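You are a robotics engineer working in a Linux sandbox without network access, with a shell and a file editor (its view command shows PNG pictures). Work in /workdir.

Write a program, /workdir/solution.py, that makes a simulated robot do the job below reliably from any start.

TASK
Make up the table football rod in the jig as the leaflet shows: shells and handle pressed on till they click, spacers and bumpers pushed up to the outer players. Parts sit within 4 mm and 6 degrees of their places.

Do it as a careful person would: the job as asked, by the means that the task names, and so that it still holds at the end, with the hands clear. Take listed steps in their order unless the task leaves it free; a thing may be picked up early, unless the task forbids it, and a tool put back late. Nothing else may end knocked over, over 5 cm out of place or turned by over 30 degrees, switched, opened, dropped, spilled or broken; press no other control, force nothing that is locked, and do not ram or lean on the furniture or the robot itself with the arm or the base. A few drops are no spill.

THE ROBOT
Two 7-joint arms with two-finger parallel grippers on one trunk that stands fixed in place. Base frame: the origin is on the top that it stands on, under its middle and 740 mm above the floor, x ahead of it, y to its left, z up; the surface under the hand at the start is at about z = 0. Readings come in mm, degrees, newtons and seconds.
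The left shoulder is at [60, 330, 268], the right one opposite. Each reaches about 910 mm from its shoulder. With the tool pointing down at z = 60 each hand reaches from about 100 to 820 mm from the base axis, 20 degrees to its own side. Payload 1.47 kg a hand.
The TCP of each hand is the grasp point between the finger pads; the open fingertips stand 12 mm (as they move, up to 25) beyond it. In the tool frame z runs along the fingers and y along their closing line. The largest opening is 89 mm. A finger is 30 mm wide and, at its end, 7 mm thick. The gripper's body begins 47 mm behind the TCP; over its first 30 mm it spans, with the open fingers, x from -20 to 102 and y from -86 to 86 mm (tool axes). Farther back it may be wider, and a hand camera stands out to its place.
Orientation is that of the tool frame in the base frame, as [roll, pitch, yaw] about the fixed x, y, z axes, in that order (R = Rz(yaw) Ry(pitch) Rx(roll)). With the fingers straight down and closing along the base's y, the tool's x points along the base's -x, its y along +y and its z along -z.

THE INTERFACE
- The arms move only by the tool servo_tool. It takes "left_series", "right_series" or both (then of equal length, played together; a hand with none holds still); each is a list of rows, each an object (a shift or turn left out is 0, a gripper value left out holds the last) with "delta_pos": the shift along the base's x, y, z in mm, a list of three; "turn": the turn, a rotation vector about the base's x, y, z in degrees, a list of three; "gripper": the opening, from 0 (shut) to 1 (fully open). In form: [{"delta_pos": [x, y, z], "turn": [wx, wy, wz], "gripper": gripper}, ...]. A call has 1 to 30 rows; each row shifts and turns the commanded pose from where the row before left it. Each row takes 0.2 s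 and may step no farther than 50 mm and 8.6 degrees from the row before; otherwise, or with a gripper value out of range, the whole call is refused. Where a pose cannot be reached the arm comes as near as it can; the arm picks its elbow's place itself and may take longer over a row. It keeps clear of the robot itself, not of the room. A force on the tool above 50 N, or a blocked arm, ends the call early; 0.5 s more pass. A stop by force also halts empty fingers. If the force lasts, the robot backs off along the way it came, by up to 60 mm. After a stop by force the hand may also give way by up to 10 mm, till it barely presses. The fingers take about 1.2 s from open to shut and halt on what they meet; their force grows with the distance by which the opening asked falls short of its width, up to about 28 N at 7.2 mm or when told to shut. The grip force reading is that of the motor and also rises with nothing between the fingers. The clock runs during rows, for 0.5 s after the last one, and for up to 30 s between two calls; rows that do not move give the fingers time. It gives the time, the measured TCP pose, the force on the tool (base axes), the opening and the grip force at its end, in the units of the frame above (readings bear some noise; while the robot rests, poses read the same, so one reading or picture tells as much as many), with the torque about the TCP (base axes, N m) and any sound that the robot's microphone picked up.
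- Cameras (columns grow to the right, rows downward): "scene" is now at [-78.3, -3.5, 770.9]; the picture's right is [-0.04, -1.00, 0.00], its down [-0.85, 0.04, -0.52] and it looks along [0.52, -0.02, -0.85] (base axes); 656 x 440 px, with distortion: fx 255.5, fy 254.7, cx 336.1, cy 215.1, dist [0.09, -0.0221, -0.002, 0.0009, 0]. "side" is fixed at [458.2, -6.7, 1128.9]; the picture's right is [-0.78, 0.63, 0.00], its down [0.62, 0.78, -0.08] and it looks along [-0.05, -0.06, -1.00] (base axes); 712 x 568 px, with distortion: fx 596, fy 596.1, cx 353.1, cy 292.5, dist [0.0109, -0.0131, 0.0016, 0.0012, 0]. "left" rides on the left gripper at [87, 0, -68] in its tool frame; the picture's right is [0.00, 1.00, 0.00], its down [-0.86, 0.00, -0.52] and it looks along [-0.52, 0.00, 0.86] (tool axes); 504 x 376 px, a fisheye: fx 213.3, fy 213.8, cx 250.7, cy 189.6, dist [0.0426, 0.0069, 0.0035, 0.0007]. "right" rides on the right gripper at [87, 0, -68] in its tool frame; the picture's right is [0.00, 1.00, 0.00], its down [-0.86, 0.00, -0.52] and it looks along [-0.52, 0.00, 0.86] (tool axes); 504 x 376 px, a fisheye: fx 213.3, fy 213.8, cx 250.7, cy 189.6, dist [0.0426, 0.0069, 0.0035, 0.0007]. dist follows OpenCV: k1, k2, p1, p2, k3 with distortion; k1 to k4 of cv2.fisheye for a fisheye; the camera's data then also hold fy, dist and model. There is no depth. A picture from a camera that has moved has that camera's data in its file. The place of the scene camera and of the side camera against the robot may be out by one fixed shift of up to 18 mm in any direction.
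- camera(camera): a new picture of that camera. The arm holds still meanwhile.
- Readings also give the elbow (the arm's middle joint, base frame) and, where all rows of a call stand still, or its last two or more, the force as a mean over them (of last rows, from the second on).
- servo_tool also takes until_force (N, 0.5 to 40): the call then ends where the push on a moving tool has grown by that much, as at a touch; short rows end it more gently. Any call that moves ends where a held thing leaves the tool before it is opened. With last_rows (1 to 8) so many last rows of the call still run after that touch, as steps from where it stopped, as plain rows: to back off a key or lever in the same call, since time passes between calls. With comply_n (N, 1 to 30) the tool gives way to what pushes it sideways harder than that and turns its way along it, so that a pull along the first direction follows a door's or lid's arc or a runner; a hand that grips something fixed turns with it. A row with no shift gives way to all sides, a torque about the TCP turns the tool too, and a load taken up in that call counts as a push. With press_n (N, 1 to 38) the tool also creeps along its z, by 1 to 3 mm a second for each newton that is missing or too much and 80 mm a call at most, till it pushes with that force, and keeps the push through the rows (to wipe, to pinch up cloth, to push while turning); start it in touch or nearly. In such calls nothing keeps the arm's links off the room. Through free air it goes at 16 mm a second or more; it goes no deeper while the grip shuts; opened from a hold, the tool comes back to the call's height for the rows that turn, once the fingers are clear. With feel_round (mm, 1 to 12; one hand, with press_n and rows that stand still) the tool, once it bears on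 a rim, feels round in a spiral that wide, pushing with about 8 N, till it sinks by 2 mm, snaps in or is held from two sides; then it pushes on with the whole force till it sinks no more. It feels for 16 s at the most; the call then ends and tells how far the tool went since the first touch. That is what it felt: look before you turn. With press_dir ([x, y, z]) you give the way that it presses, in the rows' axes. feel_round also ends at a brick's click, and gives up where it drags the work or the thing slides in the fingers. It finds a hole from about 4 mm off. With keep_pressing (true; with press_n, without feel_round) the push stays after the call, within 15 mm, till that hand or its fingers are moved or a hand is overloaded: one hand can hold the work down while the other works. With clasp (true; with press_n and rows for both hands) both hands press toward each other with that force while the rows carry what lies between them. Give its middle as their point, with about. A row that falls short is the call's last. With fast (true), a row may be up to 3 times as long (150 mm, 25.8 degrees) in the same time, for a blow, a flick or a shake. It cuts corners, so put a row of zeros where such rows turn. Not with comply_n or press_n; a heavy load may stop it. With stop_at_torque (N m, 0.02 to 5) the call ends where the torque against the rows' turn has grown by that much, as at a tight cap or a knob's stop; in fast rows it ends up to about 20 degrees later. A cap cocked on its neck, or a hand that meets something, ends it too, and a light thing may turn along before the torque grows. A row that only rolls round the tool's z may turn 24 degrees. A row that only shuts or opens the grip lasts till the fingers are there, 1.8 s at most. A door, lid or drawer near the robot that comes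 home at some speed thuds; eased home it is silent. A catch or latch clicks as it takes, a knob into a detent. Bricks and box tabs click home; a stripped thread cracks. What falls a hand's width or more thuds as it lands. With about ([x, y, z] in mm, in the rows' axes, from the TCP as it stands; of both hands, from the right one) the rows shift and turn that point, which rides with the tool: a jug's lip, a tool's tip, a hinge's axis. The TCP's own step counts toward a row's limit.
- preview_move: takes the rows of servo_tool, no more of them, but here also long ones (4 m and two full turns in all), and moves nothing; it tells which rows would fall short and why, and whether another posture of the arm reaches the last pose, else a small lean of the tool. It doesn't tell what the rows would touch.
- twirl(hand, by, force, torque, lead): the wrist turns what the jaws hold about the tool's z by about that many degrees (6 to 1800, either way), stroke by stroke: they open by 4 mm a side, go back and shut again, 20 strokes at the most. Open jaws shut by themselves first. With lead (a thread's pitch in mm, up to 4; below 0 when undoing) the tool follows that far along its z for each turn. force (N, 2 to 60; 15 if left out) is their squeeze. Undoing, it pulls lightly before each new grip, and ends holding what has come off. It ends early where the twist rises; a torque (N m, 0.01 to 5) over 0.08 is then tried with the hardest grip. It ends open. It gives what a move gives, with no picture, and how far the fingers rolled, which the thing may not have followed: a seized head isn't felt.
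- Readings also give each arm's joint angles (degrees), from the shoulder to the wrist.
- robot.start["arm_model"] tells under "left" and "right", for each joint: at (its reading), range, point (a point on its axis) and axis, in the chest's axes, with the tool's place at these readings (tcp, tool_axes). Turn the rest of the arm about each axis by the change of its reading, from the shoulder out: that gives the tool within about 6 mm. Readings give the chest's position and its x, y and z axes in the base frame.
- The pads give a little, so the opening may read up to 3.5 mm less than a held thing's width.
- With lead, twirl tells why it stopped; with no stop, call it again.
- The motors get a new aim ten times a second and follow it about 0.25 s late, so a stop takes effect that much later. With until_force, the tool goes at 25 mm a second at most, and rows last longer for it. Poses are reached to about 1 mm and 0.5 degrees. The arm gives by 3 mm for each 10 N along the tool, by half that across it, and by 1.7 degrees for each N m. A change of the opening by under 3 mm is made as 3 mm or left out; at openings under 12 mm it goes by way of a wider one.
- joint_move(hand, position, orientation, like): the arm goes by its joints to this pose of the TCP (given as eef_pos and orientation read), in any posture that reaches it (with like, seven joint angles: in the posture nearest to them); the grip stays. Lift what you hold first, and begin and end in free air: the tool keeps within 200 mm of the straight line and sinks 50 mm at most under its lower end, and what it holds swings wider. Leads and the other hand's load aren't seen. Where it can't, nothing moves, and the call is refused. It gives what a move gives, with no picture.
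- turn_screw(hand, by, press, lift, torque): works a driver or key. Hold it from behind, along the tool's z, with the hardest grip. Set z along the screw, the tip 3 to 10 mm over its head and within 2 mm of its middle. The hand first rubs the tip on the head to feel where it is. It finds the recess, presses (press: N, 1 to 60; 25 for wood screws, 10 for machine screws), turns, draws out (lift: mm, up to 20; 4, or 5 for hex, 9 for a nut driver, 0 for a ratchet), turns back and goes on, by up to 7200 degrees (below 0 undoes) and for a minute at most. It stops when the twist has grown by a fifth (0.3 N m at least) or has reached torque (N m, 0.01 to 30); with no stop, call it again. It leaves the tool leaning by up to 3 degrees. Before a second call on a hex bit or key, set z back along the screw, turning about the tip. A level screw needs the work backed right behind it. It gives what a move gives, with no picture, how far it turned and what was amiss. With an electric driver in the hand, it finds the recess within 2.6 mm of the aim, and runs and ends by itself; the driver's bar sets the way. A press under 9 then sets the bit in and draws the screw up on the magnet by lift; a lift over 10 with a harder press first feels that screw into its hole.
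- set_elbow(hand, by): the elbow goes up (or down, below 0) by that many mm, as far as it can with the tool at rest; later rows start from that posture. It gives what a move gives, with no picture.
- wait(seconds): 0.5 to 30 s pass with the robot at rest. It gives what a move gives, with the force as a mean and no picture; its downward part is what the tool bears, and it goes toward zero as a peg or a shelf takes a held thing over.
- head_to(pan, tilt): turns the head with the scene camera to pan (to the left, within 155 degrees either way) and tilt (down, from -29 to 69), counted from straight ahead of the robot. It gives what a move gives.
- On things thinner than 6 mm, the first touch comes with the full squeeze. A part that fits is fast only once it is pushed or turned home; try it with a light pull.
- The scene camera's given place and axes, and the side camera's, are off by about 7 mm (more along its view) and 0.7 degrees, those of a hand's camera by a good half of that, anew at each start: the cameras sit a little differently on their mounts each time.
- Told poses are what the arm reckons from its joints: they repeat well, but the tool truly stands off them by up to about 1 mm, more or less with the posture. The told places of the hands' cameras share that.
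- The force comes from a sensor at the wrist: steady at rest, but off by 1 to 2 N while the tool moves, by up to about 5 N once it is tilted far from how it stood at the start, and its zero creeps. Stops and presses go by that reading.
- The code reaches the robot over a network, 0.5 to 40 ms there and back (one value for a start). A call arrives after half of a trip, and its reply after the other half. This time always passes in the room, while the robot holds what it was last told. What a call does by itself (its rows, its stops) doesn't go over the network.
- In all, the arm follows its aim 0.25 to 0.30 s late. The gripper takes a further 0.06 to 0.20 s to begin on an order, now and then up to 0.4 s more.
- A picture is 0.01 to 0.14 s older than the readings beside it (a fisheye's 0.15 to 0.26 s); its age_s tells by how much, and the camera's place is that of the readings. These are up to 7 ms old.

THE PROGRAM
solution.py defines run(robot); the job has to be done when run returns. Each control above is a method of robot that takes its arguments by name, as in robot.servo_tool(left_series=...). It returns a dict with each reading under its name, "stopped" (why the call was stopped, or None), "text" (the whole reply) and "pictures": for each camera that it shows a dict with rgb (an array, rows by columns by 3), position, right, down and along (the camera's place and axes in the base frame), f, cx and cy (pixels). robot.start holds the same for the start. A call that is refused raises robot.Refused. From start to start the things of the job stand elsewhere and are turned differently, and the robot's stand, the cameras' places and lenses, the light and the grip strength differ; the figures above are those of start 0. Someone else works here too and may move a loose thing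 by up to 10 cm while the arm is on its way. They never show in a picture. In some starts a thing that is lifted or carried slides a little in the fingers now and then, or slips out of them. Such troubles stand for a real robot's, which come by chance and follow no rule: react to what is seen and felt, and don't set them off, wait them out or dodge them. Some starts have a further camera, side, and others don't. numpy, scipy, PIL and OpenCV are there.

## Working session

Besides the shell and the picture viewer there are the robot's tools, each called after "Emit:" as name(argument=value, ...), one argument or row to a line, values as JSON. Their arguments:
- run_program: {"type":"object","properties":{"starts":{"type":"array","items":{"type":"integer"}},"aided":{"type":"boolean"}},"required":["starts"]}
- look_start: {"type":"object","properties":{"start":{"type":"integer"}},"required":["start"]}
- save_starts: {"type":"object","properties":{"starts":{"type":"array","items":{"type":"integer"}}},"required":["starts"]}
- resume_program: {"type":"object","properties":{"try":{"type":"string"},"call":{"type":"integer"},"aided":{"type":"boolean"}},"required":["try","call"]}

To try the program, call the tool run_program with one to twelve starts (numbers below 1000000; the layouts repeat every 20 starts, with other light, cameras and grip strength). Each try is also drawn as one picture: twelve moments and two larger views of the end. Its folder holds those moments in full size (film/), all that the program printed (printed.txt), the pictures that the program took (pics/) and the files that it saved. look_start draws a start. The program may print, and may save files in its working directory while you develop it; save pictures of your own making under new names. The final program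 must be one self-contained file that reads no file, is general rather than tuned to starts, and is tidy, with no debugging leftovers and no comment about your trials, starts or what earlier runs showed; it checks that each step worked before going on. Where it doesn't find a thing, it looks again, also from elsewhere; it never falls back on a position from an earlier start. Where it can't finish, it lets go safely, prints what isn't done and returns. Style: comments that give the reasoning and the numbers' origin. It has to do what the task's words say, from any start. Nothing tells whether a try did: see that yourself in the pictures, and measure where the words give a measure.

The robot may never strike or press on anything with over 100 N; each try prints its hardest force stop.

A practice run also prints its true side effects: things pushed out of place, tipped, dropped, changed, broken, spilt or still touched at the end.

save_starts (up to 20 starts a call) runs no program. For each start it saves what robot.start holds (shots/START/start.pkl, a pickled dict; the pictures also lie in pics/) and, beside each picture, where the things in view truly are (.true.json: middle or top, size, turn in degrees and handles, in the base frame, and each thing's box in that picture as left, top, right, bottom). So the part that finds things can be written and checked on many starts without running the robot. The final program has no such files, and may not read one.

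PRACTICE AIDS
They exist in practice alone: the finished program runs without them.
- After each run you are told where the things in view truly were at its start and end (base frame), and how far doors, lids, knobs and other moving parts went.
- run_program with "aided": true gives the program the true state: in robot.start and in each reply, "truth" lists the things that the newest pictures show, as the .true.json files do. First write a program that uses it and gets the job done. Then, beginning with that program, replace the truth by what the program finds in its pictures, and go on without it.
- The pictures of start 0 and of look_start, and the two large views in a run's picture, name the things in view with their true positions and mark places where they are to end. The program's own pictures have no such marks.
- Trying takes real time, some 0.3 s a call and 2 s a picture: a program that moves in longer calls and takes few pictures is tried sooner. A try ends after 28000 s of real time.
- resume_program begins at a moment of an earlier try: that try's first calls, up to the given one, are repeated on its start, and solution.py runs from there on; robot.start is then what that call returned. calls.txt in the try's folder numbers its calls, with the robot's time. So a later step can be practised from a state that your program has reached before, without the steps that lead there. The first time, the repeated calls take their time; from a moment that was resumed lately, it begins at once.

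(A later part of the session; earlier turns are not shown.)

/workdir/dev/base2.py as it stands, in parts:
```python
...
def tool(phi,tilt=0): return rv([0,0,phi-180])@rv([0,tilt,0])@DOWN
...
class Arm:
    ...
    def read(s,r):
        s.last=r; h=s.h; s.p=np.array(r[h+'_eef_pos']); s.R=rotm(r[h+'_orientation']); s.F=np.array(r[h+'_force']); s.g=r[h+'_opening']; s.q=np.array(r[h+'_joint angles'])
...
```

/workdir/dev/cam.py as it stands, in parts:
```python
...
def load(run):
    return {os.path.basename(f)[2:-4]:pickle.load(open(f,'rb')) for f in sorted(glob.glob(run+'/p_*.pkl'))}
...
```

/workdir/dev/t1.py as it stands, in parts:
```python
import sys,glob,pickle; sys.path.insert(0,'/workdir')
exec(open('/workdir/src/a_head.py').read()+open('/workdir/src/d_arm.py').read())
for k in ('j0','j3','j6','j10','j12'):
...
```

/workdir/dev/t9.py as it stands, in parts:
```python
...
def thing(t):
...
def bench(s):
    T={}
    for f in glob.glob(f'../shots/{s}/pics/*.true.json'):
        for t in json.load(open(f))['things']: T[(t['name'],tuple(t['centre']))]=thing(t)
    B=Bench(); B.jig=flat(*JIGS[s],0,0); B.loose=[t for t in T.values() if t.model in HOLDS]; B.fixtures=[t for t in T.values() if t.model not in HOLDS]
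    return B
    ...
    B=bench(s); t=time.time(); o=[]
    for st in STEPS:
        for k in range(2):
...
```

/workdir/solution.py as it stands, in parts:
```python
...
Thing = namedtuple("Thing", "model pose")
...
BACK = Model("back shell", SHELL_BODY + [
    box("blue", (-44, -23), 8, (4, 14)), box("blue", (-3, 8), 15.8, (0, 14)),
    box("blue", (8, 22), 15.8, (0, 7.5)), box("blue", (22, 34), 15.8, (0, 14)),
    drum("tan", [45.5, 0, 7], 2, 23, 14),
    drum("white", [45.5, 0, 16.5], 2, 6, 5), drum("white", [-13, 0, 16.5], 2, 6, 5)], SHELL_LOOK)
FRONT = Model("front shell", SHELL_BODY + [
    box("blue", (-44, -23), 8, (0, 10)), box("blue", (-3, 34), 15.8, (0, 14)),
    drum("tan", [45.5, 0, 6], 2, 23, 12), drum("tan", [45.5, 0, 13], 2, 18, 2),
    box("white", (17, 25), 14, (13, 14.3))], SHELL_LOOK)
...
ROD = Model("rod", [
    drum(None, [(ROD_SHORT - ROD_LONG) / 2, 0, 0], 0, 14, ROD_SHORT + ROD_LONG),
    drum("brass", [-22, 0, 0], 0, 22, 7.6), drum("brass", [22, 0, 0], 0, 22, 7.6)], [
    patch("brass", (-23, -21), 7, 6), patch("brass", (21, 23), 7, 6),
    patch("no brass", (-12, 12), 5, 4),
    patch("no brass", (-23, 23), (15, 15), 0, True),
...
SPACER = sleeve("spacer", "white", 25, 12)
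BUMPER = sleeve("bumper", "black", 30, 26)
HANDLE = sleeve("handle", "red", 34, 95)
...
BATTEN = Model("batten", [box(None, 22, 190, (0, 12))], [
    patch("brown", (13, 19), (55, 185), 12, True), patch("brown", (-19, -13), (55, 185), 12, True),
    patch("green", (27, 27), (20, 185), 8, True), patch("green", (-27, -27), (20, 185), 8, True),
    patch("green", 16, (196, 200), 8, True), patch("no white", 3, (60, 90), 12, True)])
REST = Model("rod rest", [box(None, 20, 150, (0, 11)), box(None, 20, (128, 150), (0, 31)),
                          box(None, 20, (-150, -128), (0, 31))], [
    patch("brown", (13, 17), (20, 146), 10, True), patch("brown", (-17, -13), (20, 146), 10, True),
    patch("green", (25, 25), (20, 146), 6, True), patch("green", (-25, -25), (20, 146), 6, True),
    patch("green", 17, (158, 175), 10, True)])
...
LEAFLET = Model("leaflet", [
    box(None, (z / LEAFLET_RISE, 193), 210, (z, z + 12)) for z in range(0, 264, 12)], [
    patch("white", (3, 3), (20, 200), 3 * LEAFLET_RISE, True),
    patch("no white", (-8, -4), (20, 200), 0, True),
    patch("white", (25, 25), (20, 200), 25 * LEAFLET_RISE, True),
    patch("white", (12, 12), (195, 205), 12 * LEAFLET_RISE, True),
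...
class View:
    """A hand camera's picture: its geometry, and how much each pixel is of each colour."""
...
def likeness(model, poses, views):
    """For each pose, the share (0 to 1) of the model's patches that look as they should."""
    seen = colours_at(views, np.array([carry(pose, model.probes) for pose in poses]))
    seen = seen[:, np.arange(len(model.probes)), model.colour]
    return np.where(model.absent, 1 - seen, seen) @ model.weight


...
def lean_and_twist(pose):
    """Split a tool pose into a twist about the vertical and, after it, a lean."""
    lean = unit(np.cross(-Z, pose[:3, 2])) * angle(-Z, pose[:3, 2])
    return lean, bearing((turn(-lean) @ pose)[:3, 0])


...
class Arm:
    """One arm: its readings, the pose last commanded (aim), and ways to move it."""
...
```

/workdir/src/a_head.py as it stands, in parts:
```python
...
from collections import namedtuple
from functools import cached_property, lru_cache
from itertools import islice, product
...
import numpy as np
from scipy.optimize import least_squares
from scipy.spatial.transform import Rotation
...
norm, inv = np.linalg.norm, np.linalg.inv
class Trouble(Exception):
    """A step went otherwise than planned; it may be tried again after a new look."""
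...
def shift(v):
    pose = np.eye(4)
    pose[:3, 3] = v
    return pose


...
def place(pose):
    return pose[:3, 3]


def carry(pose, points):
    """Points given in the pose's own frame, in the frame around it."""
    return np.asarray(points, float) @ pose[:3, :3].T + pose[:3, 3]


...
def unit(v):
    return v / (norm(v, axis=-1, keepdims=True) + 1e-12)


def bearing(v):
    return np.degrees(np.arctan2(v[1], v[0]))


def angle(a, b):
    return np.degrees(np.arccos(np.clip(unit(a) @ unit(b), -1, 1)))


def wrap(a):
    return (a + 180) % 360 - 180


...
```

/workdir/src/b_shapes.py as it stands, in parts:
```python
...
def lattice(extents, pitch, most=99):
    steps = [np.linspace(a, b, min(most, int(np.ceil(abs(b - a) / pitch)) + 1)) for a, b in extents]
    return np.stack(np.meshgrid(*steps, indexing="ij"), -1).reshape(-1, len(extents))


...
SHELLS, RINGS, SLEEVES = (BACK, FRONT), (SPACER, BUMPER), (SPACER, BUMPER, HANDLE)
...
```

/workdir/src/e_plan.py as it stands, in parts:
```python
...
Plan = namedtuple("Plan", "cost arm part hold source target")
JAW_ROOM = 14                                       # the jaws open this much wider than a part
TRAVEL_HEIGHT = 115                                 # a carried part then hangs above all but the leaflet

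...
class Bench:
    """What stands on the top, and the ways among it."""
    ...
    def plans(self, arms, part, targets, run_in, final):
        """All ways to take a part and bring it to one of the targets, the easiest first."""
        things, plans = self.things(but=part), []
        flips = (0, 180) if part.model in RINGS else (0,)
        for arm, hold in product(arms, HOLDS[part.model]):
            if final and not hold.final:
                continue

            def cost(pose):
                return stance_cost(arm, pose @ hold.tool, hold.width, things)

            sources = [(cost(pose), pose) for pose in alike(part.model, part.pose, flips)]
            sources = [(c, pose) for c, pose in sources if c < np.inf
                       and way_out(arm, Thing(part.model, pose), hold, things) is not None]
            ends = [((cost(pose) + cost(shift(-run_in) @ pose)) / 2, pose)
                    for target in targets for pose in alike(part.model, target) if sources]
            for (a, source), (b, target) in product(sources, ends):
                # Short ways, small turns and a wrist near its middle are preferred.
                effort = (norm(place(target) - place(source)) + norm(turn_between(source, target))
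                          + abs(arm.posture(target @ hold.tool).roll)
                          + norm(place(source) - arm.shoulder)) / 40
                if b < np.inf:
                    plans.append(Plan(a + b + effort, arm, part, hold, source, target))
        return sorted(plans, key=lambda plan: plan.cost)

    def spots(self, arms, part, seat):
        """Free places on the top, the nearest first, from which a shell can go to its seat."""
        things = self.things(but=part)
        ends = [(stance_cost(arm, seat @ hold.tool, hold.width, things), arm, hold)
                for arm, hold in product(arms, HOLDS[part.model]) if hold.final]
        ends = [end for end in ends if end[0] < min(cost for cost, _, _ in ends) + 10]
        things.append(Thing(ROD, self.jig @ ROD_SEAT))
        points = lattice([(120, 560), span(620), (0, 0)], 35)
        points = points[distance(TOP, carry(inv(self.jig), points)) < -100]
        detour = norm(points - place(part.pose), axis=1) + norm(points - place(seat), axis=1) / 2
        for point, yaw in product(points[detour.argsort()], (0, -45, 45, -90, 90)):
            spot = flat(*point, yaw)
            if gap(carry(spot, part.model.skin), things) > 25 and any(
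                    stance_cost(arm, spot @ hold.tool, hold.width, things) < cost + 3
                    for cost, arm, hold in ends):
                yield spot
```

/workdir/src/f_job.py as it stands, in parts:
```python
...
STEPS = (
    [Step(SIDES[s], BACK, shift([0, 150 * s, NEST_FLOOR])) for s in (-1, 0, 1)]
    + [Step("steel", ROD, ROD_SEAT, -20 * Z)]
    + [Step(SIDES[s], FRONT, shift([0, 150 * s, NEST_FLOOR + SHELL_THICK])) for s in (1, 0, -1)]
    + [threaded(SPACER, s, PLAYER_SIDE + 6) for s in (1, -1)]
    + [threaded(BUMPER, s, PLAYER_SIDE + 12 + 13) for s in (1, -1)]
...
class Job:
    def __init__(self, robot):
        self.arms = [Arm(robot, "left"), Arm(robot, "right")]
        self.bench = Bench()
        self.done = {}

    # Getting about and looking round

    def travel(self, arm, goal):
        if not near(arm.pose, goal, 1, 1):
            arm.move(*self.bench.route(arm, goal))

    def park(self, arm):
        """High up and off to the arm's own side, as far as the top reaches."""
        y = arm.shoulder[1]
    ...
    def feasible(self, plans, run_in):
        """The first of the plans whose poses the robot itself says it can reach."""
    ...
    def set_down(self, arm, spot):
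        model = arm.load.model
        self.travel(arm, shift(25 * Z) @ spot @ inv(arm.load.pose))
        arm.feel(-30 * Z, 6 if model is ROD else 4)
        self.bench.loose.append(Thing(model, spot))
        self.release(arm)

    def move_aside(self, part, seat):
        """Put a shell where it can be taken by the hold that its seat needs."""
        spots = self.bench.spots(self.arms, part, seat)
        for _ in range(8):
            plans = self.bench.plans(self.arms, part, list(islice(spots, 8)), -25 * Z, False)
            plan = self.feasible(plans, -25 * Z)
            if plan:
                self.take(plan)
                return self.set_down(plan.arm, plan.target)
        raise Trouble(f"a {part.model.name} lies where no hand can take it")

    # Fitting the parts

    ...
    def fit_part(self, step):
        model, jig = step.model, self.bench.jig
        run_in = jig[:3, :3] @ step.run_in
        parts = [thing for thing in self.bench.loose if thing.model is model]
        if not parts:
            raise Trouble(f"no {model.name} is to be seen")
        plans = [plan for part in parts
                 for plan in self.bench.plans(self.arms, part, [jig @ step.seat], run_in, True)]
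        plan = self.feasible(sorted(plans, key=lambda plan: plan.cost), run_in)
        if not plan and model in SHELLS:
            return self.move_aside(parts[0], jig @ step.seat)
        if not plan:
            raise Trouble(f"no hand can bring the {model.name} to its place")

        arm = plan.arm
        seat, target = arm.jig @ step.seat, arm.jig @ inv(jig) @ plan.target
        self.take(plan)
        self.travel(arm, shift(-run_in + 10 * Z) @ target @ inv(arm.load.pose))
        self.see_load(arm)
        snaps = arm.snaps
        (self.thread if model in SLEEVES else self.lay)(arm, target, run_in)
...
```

```bash
cd /workdir; python3 - <<'E'
p='src/e_plan.py'; s=open(p).read()
s=s.replace('''            ends = [((cost(pose) + cost(shift(-run_in) @ pose)) / 2, pose)
''','''            ends = [((cost(nearly @ pose) + cost(shift(-run_in) @ pose)) / 2, pose)
''')
s=s.replace('''        flips = (0, 180) if''','''        nearly = shift(-11 * unit(run_in) * [1, 1, 0])      # at a ring's seat it is meant to be tight
        flips = (0, 180) if''')
s=s.replace('''    def spots(self''','''    def allot(self, arms, steps):
        """Share like parts out among their seats. Returns for each step its part and the plans."""
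        parts = [thing for thing in self.loose if thing.model is steps[0].model]
        table = [[self.plans(arms, part, [self.jig @ step.seat], self.jig[:3, :3] @ step.run_in, True)
                  for part in parts] for step in steps[:len(parts)]]
        costs = [[min([DETOUR] + [plan.cost for plan in plans]) for plans in row] for row in table]
        pairs = zip(*linear_sum_assignment(costs)) if parts else []
        return [(steps[i], parts[j], table[i][j]) for i, j in pairs]

    def spots(self''')
s=s.replace('''TRAVEL_HEIGHT = 115 ''','''DETOUR = 75                                         # the cost of putting a shell down to regrip it
TRAVEL_HEIGHT = 115 ''')
open(p,'w').write(s)
p='src/f_job.py'; s=open(p).read()
a=s.index("        parts = [thing for thing in self.bench.loose if thing.model is model]"); b=s.index("        if not plan:\n            raise Trouble(f\"no hand")
s=s[:a]+'''        if model is ROD:
            # Front shells that the seated rod would put out of reach are moved first.
            ahead = copy(self.bench)
            ahead.loose = [t for t in ahead.loose if t.model is not ROD] + [Thing(ROD, jig @ step.seat)]
            for later, part, plans in ahead.allot(self.arms, self.undone(FRONT)):
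                if (not plans or plans[0].cost > DETOUR) and self.move_aside(part, jig @ later.seat):
                    return
        allotted = self.bench.allot(self.arms, self.undone(model))
        if not allotted:
            raise Trouble(f"no {model.name} is to be seen")
        _, part, plans = allotted[0]
        plan = self.feasible(plans, run_in)
        if model in SHELLS and (not plan or plan.cost > DETOUR) and self.move_aside(part, jig @ step.seat):
            return
'''+s[b:]
s=s.replace('''                return self.set_down(plan.arm, plan.target)
        raise Trouble(f"a {part.model.name} lies where no hand can take it")
''','''                self.set_down(plan.arm, plan.target)
                return True
        return False
''')
s=s.replace('''    # Getting about''','''    def undone(self, model=None):
        return [step for step in STEPS if step not in self.done and model in (None, step.model)]

    # Getting about''')
open(p,'w').write(s)
p='src/a_head.py'; s=open(p).read()
s=s.replace("import least_squares","import least_squares, linear_sum_assignment").replace("from functools","from copy import copy\nfrom functools"); open(p,'w').write(s)
E
cat > dev/dbg.py <<'E'

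# ---- practice only: logging
import pickle as _pk, time as _t
np.set_printoptions(precision=1,suppress=True,linewidth=200)
_n=[0]; _log=open('log.txt','w'); _calls=[0]; _clock=[0]; _truth=[[]]
def _p(*a): print('c%d %.0fs'%(_calls[0],_clock[0]),*a,file=_log,flush=True)
def _d(a,b):
    r=inv(a)@b; return np.r_[place(r),Rotation.from_matrix(r[:3,:3]).as_rotvec(degrees=True)]
_KEY={BACK:'back',FRONT:'front',ROD:'steel',BATTEN:'batten',REST:'rest',LEAFLET:'leaf',SPACER:'spacer',BUMPER:'bumper',HANDLE:'handle'}
def _e(m,p):
    c=carry(p,{ROD:[-32.5,0,0],LEAFLET:[96.5,0,133],BACK:[0,0,9.5],FRONT:[0,0,7.2],BATTEN:[0,0,6],REST:[0,0,16]}.get(m,[0,0,0]))
    T=[x for x in _truth[0] if _KEY.get(m,'shell') in x['name']]
    if not T: return ''
    x=min(T,key=lambda x:norm(x['centre']-c)); a=wrap(2*(bearing(p[:3,0])-x['yaw']-(0 if m in SLEEVES else 90)))/2
    return 'err %s %.1f tilt %s'%(c-x['centre'],a,x['tilt'])
def _l(self):
    r=self.robot.camera(camera=self.name); _truth[0]=r.get('truth') or []
    d=dict(pic=r['pictures'][self.name],pose=self.pose,opening=self.opening,mount=self.mount.copy(),truth=r.get('truth'),hand=self.name,joints=self.joints,clock=self.reply['clock'],jig=self.jig,load=self.load and (self.load.model.name,self.load.pose.copy()),call=_calls[0])
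    _pk.dump(d,open('v_%03d.pkl'%_n[0],'wb')); _n[0]+=1
    v=View(d['pic'],self.pose,self.opening,self.mount); v.n=_n[0]-1
    return v
Arm.look=_l
_fit=fit; _fits=[]
def fit(model,pose,views,doubt,*a,**k):
    import sys
    r=_fit(model,pose,views,doubt,*a,**k); who=sys._getframe(1).f_code.co_name
    _p('   fit',who,model.name,[v.n for v in views],_d(pose,r[0]),'share %.2f like %.2f'%(r[1],likeness(model,[r[0]],views[-1:])[0]),_e(model,r[0]))
    _fits.append((who,model.name,pose,[v.n for v in views],r[0],r[1])); _pk.dump(_fits,open('fits.pkl','wb'))
    return r
_feel=Arm.feel
def _f(self,way,force,*a,**k):
    p=place(self.aim).copy(); r=_feel(self,way,force,*a,**k)
    _p('   feel',self.name[0],np.array(way),force,'->',r,'went',place(self.pose)-p,'at',place(self.pose),'F',self.force,'g',self.opening); return r
Arm.feel=_f
_rec=Bench.recognise
def _r(self,views):
    _rec(self,views); _p('  seen',*['%s%s/%.0f'%(m.name[:2],place(p)[:3].round(),bearing(p[:3,0])) for m,p in self.fixtures+self.loose])
Bench.recognise=_r
_take=Job.take
def _tk(self,p,*a,**k):
    A,B=p.source@p.hold.tool,p.target@p.hold.tool
    _p(' TAKE',p.arm.name,p.part.model.name,'cost %.0f'%p.cost,place(p.source),'tw %.0f/%.0f'%(lean_and_twist(A)[1],angle(A[:3,2],-Z)),'->',place(p.target),'tw %.0f/%.0f'%(lean_and_twist(B)[1],angle(B[:3,2],-Z)))
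    return _take(self,p,*a,**k)
Job.take=_tk
class _R:
    def __init__(s,r): s._r=r
    def __getattr__(s,n):
        f=getattr(s._r,n)
        if n in('start','Refused'): return f
        def g(**k):
            r=f(**k); _calls[0]+=1; _clock[0]=r.get('clock',_clock[0])
            x=[l[:230] for l in r['text'].split('\n') if not l.startswith(('clock','left_','right_','chest','head ','left joints','right joints','every row')) and 'as was asked' not in l]
            if x and n!='camera': _p('      !',n,*x)
            if n in('joint_move','set_elbow'): _p('      !',n,k)
            return r
        return g
_run=run; _print=print
def print(*a,**k):
    _print(*a,**k)
    if not k: _p('PRINT',*a)
def run(robot):
    t=_t.time(); _run(_R(robot)); _p('END real %.0f cpu %.0f'%(_t.time()-t,_t.process_time()))
E
cat > mk.sh <<'E'
#!/bin/bash
cd /workdir; if [ "$1" = final ]; then cat src/*.py > solution.py; else cat src/*.py dev/dbg.py $1 > solution.py; fi; (cd tmp; python3 -c "exec(open('../solution.py').read())")
E
chmod +x mk.sh; ./mk.sh
cd dev; python3 - <<'E'
s=open('t9.py').read(); a=s.index("    for st in STEPS:")
s=s[:a]+'''    def stage(part,seat):
        sp=B.spots(arms,part,seat)
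        for _ in range(8):
            Q=B.plans(arms,part,list(islice(sp,8)),-25*Z,False)
            if Q:
                o.append('STAGE['+d(Q[0],B)+str(place(Q[0].target)[:2].round())+']'); B.loose=[x for x in B.loose if x is not part]+[Thing(part.model,Q[0].target)]; return True
    i=0
    while i<len(STEPS) and len(o)<20:
        st=STEPS[i]; und=lambda m:[x for x in STEPS[i:] if x.model is m]
        if st.model is ROD:
            A=copy(B); A.loose=[x for x in A.loose if x.model is not ROD]+[Thing(ROD,B.jig@st.seat)]
            if any((not P or P[0].cost>DETOUR) and stage(part,B.jig@l.seat) for l,part,P in A.allot(arms,und(FRONT))): continue
        _,part,P=B.allot(arms,und(st.model))[0]
        if st.model in SHELLS and (not P or P[0].cost>DETOUR) and stage(part,B.jig@st.seat): continue
        if not P: o.append('FAIL '+st.name); break
        o.append(d(P[0],B)); B.loose=[x for x in B.loose if x is not part]; B.built.append(Thing(st.model,B.jig@st.seat)); i+=1
    print(s,round(time.time()-t),*o,flush=True)
'''
open('t9.py','w').write(s)
E
(python3 t9.py 0 1 2 3 4 5 6 7 8 9 > ../tmp/o1 2>&1 &); python3 t9.py 10 11 12 13 14 15 16 17 18 19 | sed 's#/0>#>#g; s#/0)#)#g'; sleep 3; sed 's#/0>#>#g; s#/0)#)#g' ../tmp/o1
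```

```text
10 13 Lba:33(-15>180) Lba:22(-57>0) Rba:27(84>180) Rro:15(91>90) Rfr:25(-149>0) Rfr:22(7>0) Rfr:58(-31/12>0/12) Rsp:19(92>90) Rsp:34(92>90/15) Rbu:19(92>90) Rbu:41(92>90/15) Rha:37(-88>-90/15)
11 20 Lba:27(-7>0) Lba:27(90>0) Lba:21(54>0) STAGE[Rfr:57(43/12>90/12)[ 120. -172.]] Rro:16(89>90) Rfr:30(1>0) Rfr:28(2>0) Lfr:22(-90>0) Lsp:19(-94>-90) Rsp:25(86>90) Rbu:20(86>90) Rbu:26(86>90) Rha:26(-94>-90)
12 19 Lba:30(-28>180) Rba:62(-39>0) Lba:25(-125>0) STAGE[Rfr:12(30>0)S20[ 323. -344.]] Lro:16(-88>-90) Rfr:31(-11>180) Rfr:20(0>0) Rfr:21(-170>0) Rsp:23(89>90) Rsp:26(89>90) Rbu:22(89>90) Rbu:25(89>90) Rha:38(89>90)
13 12 Lba:35(-11>180) Lba:24(-13>0) Lba:34(17>0) Rro:15(88>90) Rfr:31(10>180) Rfr:27(-81>0) Rfr:22(-176>0) Rsp:22(87>90) Rsp:24(87>90) Rbu:21(87>90) Rbu:24(87>90) Rha:37(87>90)
14 12 Lba:28(4>0) Lba:72(-23/24>180/24) Lba:28(169>0) Lro:16(-85>-90) Rfr:29(7>180) Rfr:30(88>0) Rfr:20(-2>0) Rsp:22(90>90) Rsp:26(90>90) Rbu:22(90>90) Rbu:25(90>90) Rha:37(90>90)
15 22 Lba:27(-35>180) Lba:26(132>0) Lba:25(105>0) STAGE[Lfr:50(-121/12>-90/12)[ 391. -207.]] Rro:13(90>90) Rfr:49(-55>180) Rfr:32(118>0) Lfr:28(90>0) Rsp:18(90>90) Rsp:53(90>90/30) Rbu:18(90>90) Rbu:49(90>90/30) Rha:49(-90>-90/30)
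16 15 Lba:28(116>0) Rba:26(-6>0) Rba:59(67/12>180/12) Rro:14(93>90) Rfr:28(-35>180) Rfr:40(145>0) Rfr:66(-61/12>0/12) Rsp:19(94>90) Rsp:55(94>90/30) Rbu:19(94>90) Rbu:50(94>90/30) Rha:52(-86>-90/30)
17 18 Lba:30(174>0) Lba:24(-158>0) Lba:27(-74>0) STAGE[Rfr:34(-25>-90)[ 323. -310.]] Lro:15(-92>-90) Lfr:57(-50/12>0/12) Rfr:26(102>0) Rfr:23(90>0) Lsp:22(90>90) Lsp:19(-90>-90) Lbu:21(90>90) Lbu:20(-90>-90) Lha:21(-90>-90)
18 13 Lba:32(86>0) Lba:24(-149>0) Lba:19(2>0) Rro:15(91>90) Rfr:32(-130>0) Rfr:31(42>0) Rfr:43(-64/12>0/12) Rsp:19(93>90) Rsp:25(93>90) Rbu:19(93>90) Rbu:25(-87>-90) Rha:21(-87>-90)
19 18 Lba:30(95>0) Lba:24(-144>0) Lba:23(18>0) Rro:17(88>90) Rfr:32(-95>0) Rfr:20(47>0) Rfr:21(52>0) Rsp:24(82>90) Rsp:26(82>90) Rbu:23(82>90) Rbu:25(82>90) Rha:38(82>90)
0 14 Lba:34(-98>0) Lba:23(-54>0) Lba:20(106>0) Rro:16(87>90) Rfr:30(-12>0) Rfr:27(-90>0) Rfr:33(107>0)S20 Rsp:20(90>90) Rsp:25(90>90) Rbu:20(90>90) Rbu:26(90>90) Rha:25(-90>-90)
1 13 Lba:29(-14>0) Rba:23(32>0) Lba:25(142>0) Rro:15(88>90) Rfr:26(7>180) Rfr:33(94>0) Rfr:65(-164/12>0/12) Lsp:21(-94>-90) Rsp:35(86>90/15) Rbu:20(86>90) Rbu:33(86>90/15) Rha:39(-94>-90/15)
2 25 Lba:30(126>0) Rba:25(-10>0) Lba:16(11>0) STAGE[Lfr:22(-113>-45)[ 289. -310.]] Lro:16(-89>-90) Rfr:29(52>0) Rfr:31(174>0) Lfr:25(-45>0) Rsp:22(90>90) Rsp:36(90>90/15) Rbu:21(90>90) Rbu:39(90>90/15) Rha:41(-90>-90/15)
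3 16 Lba:29(-88>0) Rba:28(-151>0) Lba:19(-129>0) Lro:17(-91>-90) Rfr:33(-81>0) Rfr:47(-29/12>180/12) Rfr:18(104>0) Lsp:26(-100>-90) Rsp:26(80>90) Rbu:24(80>90) Rbu:25(80>90) Rha:39(80>90)
4 16 Lba:32(-33>180) Lba:25(6>0) Lba:23(1>180) Rro:15(89>90) Rfr:32(-33>0) Rfr:20(-64>0) Rfr:34(19>0) Lsp:19(-88>-90) Rsp:27(92>90) Rbu:20(92>90) Rbu:27(92>90) Rha:27(-88>-90)
5 18 Lba:24(31>0) Lba:49(-39/12>180/12) Lba:18(-6>0) Rro:15(91>90) Rfr:30(-29>180) Rfr:29(-124>0) Rfr:50(-54/12>0/12) Lsp:19(-85>-90) Rsp:36(95>90/15) Rbu:20(95>90) Rbu:35(95>90/15) Rha:39(-85>-90/15)
6 18 Lba:26(-9>0) Lba:28(-123>0) Rba:26(-31>180) Lro:16(-92>-90) Rfr:29(-19>0) Rfr:24(16>180) Rfr:19(-61>0) Rsp:22(96>90) Rsp:27(96>90) Rbu:22(96>90) Rbu:27(96>90) Rha:37(96>90)
7 10 Lba:29(3>0) Lba:19(1>0) Rba:44(-26>180) Rro:15(90>90) Rfr:28(-44>0) Rfr:29(-52>0) Rfr:33(-26>0) Rsp:19(90>90) Rsp:27(90>90) Rbu:24(90>90) Rbu:33(90>90) Rha:24(-90>-90)
8 15 Lba:33(-8>180) Rba:28(166>0) Lba:18(87>0) Rro:14(90>90) Rfr:36(-12>180) Rfr:26(177>0) Rfr:55(6/12>0/12) Rsp:20(91>90) Rsp:36(91>90/15) Rbu:20(91>90) Rbu:41(91>90/15) Rha:38(-89>-90/15)
9 14 Lba:27(10>0) Lba:24(-12>0) Lba:18(-134>0) Rro:15(90>90) Rfr:39(-30>180) Rfr:21(-159>0)S20 Rfr:41(-27/12>0/12) Lsp:21(-92>-90) Rsp:27(88>90) Rbu:21(88>90) Rbu:26(-92>-90) Rha:24(-92>-90)
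```

```bash
cd /workdir; python3 - <<'E'
p='src/e_plan.py'; s=open(p).read()
s=s.replace("lattice([(120, 560)","lattice([(190, 560)")
s=s.replace('''                if b < np.inf:
                    plans.append(Plan(a + b + effort, arm''','''                # So is a camera that goes ahead of a round part and sees where it is to go.
                effort += 10 * (part.model not in SHELLS and hold.tool[0, 0] < 0)
                if b < np.inf:
                    plans.append(Plan(a + b + effort, arm''')
open(p,'w').write(s)
E
./mk.sh
```

```text
(no output)
```

Emit:
run_program(
  starts=[0,13,15,17],
  aided=true,
)

```text
start 0: the program crashed; ended at 520 s after 311 calls; force stops 0; side effects: player front is still touched; picture: runs/012_start0/film.png
truly, at the start (base frame, mm): player back shell middle [306.0, 343.0, 10.0], turned -144.0 degrees; player back shell middle [551.0, 305.0, 10.0], turned 172.0 degrees; player back shell middle [246.0, 196.0, 10.0], turned 16.0 degrees; steel rod middle [366.0, -87.0, 30.0], turned -3.0 degrees; nylon spacer middle [438.0, 7.0, 22.0], turned 90.0 degrees; rubber bumper middle [438.0, -48.0, 25.0], turned 90.0 degrees; nylon spacer middle [436.0, -268.0, 22.0], turned 90.0 degrees; rubber bumper middle [435.0, -323.0, 25.0], turned 90.0 degrees; player front shell middle [251.0, -425.0, 7.0], turned 17.0 degrees; player front shell middle [560.0, -392.0, 7.0], turned -102.0 degrees; player front shell middle [392.0, -526.0, 7.0], turned -180.0 degrees; rod handle middle [437.0, -160.0, 27.0], turned -90.0 degrees; leaflet middle [588.0, -62.0, 133.0], turned -87.0 degrees; rod rest middle [367.0, -85.0, 16.0], turned -93.0 degrees; grooved batten middle [437.0, -158.0, 6.0], turned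 -90.0 degrees
truly, at the end (base frame, mm): player back shell middle [241.0, -89.0, 34.0], turned -90.0 degrees; player back shell middle [241.0, -240.0, 34.0], turned -90.0 degrees; player back shell middle [241.0, 61.0, 34.0], turned -90.0 degrees; steel rod middle [256.0, -121.0, 38.0], turned 0.0 degrees; nylon spacer middle [438.0, 7.0, 22.0], turned 90.0 degrees; rubber bumper middle [438.0, -48.0, 25.0], turned 90.0 degrees; nylon spacer middle [436.0, -268.0, 22.0], turned 90.0 degrees; rubber bumper middle [435.0, -323.0, 25.0], turned 90.0 degrees; player front shell middle [240.0, -239.0, 67.0], turned -90.0 degrees; player front shell middle [241.0, 61.0, 45.0], turned -90.0 degrees; player front shell middle [241.0, -89.0, 45.0], turned -90.0 degrees; rod handle middle [437.0, -160.0, 27.0], turned -90.0 degrees; rod rest middle [367.0, -85.0, 16.0], turned -93.0 degrees; grooved batten middle [437.0, -158.0, 6.0], turned -90.0 degrees; leaflet middle [588.0, -62.0, 133.0], turned -87.0 degrees
Traceback (most recent call last):
  File "solution.py", line 1354, in run
    t=_t.time(); _run(_R(robot)); _p('END real %.0f cpu %.0f'%(_t.time()-t,_t.process_time()))
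                 ~~~~^^^^^^^^^^^
  File "solution.py", line 1290, in run
    job.build()
    ~~~~~~~~~^^
  File "solution.py", line 1283, in build
    self.fit_part(step)
    ~~~~~~~~~~~~~^^^^^^
  File "solution.py", line 1259, in fit_part
    (self.thread if model in SLEEVES else self.lay)(arm, target, run_in)
    ~~~~~~~~~~~~~~~~~~~~~~~~~~~~~~~~~~~~~~~~~~~~~~~^^^^^^^^^^^^^^^^^^^^^
  File "solution.py", line 1200, in lay
    arm.settle(shift(-run_in) @ goal)
    ~~~~~~~~~~^^^^^^^^^^^^^^^^^^^^^^^
  File "solution.py", line 731, in settle
    self.move(shift(2 * away) @ pose, pose)
    ~~~~~~~~~^^^^^^^^^^^^^^^^^^^^^^^^^^^^^^
  File "solution.py", line 720, in move
    raise Trouble(f"the {self.name} hand fell short of its aim")
<run_path>.Trouble: the right hand fell short of its aim

start 13: the program crashed; ended at 254 s after 135 calls; force stops 0; side effects: none; picture: runs/012_start13/film.png
truly, at the start (base frame, mm): player back shell middle [338.0, 488.0, 10.0], turned -103.0 degrees; player back shell middle [236.0, 391.0, 10.0], turned -73.0 degrees; player back shell middle [351.0, 233.0, 10.0], turned 79.0 degrees; steel rod middle [350.0, -77.0, 30.0], turned -2.0 degrees; nylon spacer middle [439.0, 147.0, 22.0], turned 87.0 degrees; rubber bumper middle [436.0, 92.0, 25.0], turned 87.0 degrees; nylon spacer middle [425.0, -128.0, 22.0], turned 87.0 degrees; rubber bumper middle [423.0, -182.0, 25.0], turned 87.0 degrees; player front shell middle [452.0, -276.0, 7.0], turned 100.0 degrees; player front shell middle [252.0, -453.0, 7.0], turned 94.0 degrees; player front shell middle [416.0, -444.0, 7.0], turned -171.0 degrees; rod handle middle [431.0, -20.0, 27.0], turned -93.0 degrees; rod rest middle [350.0, -74.0, 16.0], turned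 -92.0 degrees; grooved batten middle [431.0, -18.0, 6.0], turned -93.0 degrees; leaflet middle [628.0, 10.0, 133.0], turned -98.0 degrees
truly, at the end (base frame, mm): player back shell middle [240.0, 10.0, 34.0], turned -90.0 degrees; player back shell middle [220.0, 328.0, 10.0], turned -71.0 degrees; player back shell middle [240.0, -140.0, 34.0], turned -90.0 degrees; steel rod middle [350.0, -77.0, 30.0], turned -2.0 degrees; nylon spacer middle [439.0, 147.0, 22.0], turned 87.0 degrees; rubber bumper middle [436.0, 92.0, 25.0], turned 87.0 degrees; nylon spacer middle [425.0, -128.0, 22.0], turned 87.0 degrees; rubber bumper middle [423.0, -182.0, 25.0], turned 87.0 degrees; player front shell middle [452.0, -276.0, 7.0], turned 100.0 degrees; player front shell middle [252.0, -453.0, 7.0], turned 94.0 degrees; player front shell middle [416.0, -444.0, 7.0], turned -171.0 degrees; rod handle middle [431.0, -20.0, 27.0], turned -93.0 degrees
Traceback (most recent call last):
  File "solution.py", line 1354, in run
    t=_t.time(); _run(_R(robot)); _p('END real %.0f cpu %.0f'%(_t.time()-t,_t.process_time()))
                 ~~~~^^^^^^^^^^^
  File "solution.py", line 1290, in run
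    job.build()
    ~~~~~~~~~^^
  File "solution.py", line 1283, in build
    self.fit_part(step)
    ~~~~~~~~~~~~~^^^^^^
  File "solution.py", line 1255, in fit_part
    self.take(plan)
    ~~~~~~~~~^^^^^^
  File "solution.py", line 1335, in _tk
    return _take(self,p,*a,**k)
  File "solution.py", line 1144, in take
    pose = self.locate(model, pose, views)
  File "solution.py", line 1127, in locate
    raise Trouble(f"the {model.name} is not where it was")
<run_path>.Trouble: the back shell is not where it was

start 15: the program crashed; ended at 188 s after 90 calls; force stops 0; side effects: none; picture: runs/012_start15/film.png
truly, at the start (base frame, mm): player back shell middle [361.0, 347.0, 10.0], turned 42.0 degrees; player back shell middle [351.0, 143.0, 10.0], turned 55.0 degrees; player back shell middle [259.0, 414.0, 10.0], turned 15.0 degrees; steel rod middle [245.0, -68.0, 30.0], turned 0.0 degrees; nylon spacer middle [324.0, -9.0, 22.0], turned 90.0 degrees; rubber bumper middle [323.0, -64.0, 25.0], turned 90.0 degrees; nylon spacer middle [321.0, -284.0, 22.0], turned 90.0 degrees; rubber bumper middle [321.0, -339.0, 25.0], turned 90.0 degrees; player front shell middle [196.0, -340.0, 7.0], turned -31.0 degrees; player front shell middle [476.0, -490.0, 7.0], turned 28.0 degrees; player front shell middle [152.0, -479.0, 7.0], turned 35.0 degrees; rod handle middle [322.0, -176.0, 27.0], turned -90.0 degrees; leaflet middle [535.0, -97.0, 133.0], turned -88.0 degrees; grooved batten middle [322.0, -174.0, 6.0], turned -90.0 degrees; rod rest middle [246.0, -65.0, 16.0], turned -90.0 degrees
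truly, at the end (base frame, mm): player back shell middle [361.0, 347.0, 10.0], turned 42.0 degrees; player back shell middle [347.0, 139.0, 10.0], turned 61.0 degrees; player back shell middle [259.0, 414.0, 10.0], turned 15.0 degrees; steel rod middle [245.0, -68.0, 30.0], turned 0.0 degrees; nylon spacer middle [324.0, -9.0, 22.0], turned 90.0 degrees; rubber bumper middle [323.0, -64.0, 25.0], turned 90.0 degrees; nylon spacer middle [321.0, -284.0, 22.0], turned 90.0 degrees; rubber bumper middle [321.0, -339.0, 25.0], turned 90.0 degrees; player front shell middle [196.0, -340.0, 7.0], turned -31.0 degrees; player front shell middle [476.0, -490.0, 7.0], turned 28.0 degrees; player front shell middle [152.0, -479.0, 7.0], turned 35.0 degrees; rod handle middle [322.0, -176.0, 27.0], turned -90.0 degrees; rod rest middle [246.0, -65.0, 16.0], turned -90.0 degrees; leaflet middle [535.0, -97.0, 133.0], turned -88.0 degrees; grooved batten middle [322.0, -174.0, 6.0], turned -90.0 degrees
Traceback (most recent call last):
  File "solution.py", line 1354, in run
    t=_t.time(); _run(_R(robot)); _p('END real %.0f cpu %.0f'%(_t.time()-t,_t.process_time()))
                 ~~~~^^^^^^^^^^^
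  File "solution.py", line 1290, in run
    job.build()
    ~~~~~~~~~^^
  File "solution.py", line 1283, in build
    self.fit_part(step)
    ~~~~~~~~~~~~~^^^^^^
  File "solution.py", line 1255, in fit_part
    self.take(plan)
    ~~~~~~~~~^^^^^^
  File "solution.py", line 1335, in _tk
    return _take(self,p,*a,**k)
  File "solution.py", line 1160, in take
    arm.move(shift(35 * Z) @ arm.aim, step=9)
    ~~~~~~~~^^^^^^^^^^^^^^^^^^^^^^^^^^^^^^^^^
  File "solution.py", line 718, in move
    self.play(self.rows_through(poses, step) + [{}])
    ~~~~~~~~~^^^^^^^^^^^^^^^^^^^^^^^^^^^^^^^^^^^^^^^
  File "solution.py", line 704, in play
    raise Trouble(stopped)
<run_path>.Trouble: stopped in row 5 (right hand): the held thing left the tool; the commanded pose is now the measured one

start 17: the program crashed; ended at 78 s after 32 calls; force stops 0; side effects: none; picture: runs/012_start17/film.png
truly, at the start (base frame, mm): player back shell middle [152.0, 583.0, 10.0], turned 112.0 degrees; player back shell middle [263.0, 477.0, 10.0], turned -164.0 degrees; player back shell middle [407.0, 533.0, 10.0], turned 84.0 degrees; steel rod middle [374.0, 133.0, 30.0], turned -2.0 degrees; nylon spacer middle [456.0, 349.0, 22.0], turned 90.0 degrees; rubber bumper middle [457.0, 294.0, 25.0], turned 90.0 degrees; nylon spacer middle [458.0, 74.0, 22.0], turned 90.0 degrees; rubber bumper middle [458.0, 19.0, 25.0], turned 90.0 degrees; player front shell middle [344.0, -393.0, 7.0], turned 65.0 degrees; player front shell middle [397.0, -185.0, 7.0], turned 12.0 degrees; player front shell middle [224.0, -236.0, 7.0], turned -140.0 degrees; rod handle middle [457.0, 182.0, 27.0], turned -90.0 degrees; leaflet middle [630.0, 161.0, 133.0], turned -84.0 degrees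; rod rest middle [374.0, 136.0, 16.0], turned -92.0 degrees; grooved batten middle [457.0, 184.0, 6.0], turned -90.0 degrees
truly, at the end (base frame, mm): player back shell middle [152.0, 583.0, 10.0], turned 112.0 degrees; player back shell middle [263.0, 477.0, 10.0], turned -164.0 degrees; player back shell middle [407.0, 533.0, 10.0], turned 84.0 degrees; steel rod middle [374.0, 133.0, 30.0], turned -2.0 degrees; nylon spacer middle [456.0, 349.0, 22.0], turned 90.0 degrees; rubber bumper middle [457.0, 294.0, 25.0], turned 90.0 degrees; nylon spacer middle [458.0, 74.0, 22.0], turned 90.0 degrees; rubber bumper middle [458.0, 19.0, 25.0], turned 90.0 degrees; player front shell middle [344.0, -393.0, 7.0], turned 65.0 degrees; player front shell middle [397.0, -185.0, 7.0], turned 12.0 degrees; player front shell middle [224.0, -236.0, 7.0], turned -140.0 degrees; rod handle middle [457.0, 182.0, 27.0], turned -90.0 degrees; rod rest middle [374.0, 136.0, 16.0], turned -92.0 degrees; grooved batten middle [457.0, 184.0, 6.0], turned -90.0 degrees; leaflet middle [630.0, 161.0, 133.0], turned -84.0 degrees
Traceback (most recent call last):
  File "solution.py", line 1354, in run
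    t=_t.time(); _run(_R(robot)); _p('END real %.0f cpu %.0f'%(_t.time()-t,_t.process_time()))
                 ~~~~^^^^^^^^^^^
  File "solution.py", line 1288, in run
    job.find_jig()
    ~~~~~~~~~~~~^^
  File "solution.py", line 1093, in find_jig
    self.use(arm)
    ~~~~~~~~^^^^^
  File "solution.py", line 1069, in use
    self.park(self.arms[arm.side > 0])
    ~~~~~~~~~^^^^^^^^^^^^^^^^^^^^^^^^^
  File "solution.py", line 1065, in park
    self.travel(arm, tool_pose([x, y, 290], 0))
    ~~~~~~~~~~~^^^^^^^^^^^^^^^^^^^^^^^^^^^^^^^^
  File "solution.py", line 1057, in travel
    arm.move(*self.bench.route(arm, goal))
    ~~~~~~~~^^^^^^^^^^^^^^^^^^^^^^^^^^^^^^
  File "solution.py", line 718, in move
    self.play(self.rows_through(poses, step) + [{}])
    ~~~~~~~~~^^^^^^^^^^^^^^^^^^^^^^^^^^^^^^^^^^^^^^^
  File "solution.py", line 704, in play
    raise Trouble(stopped)
<run_path>.Trouble: stopped in row 20 (right hand): the arm was blocked (forearm on something outside); the commanded pose is now the measured one
```

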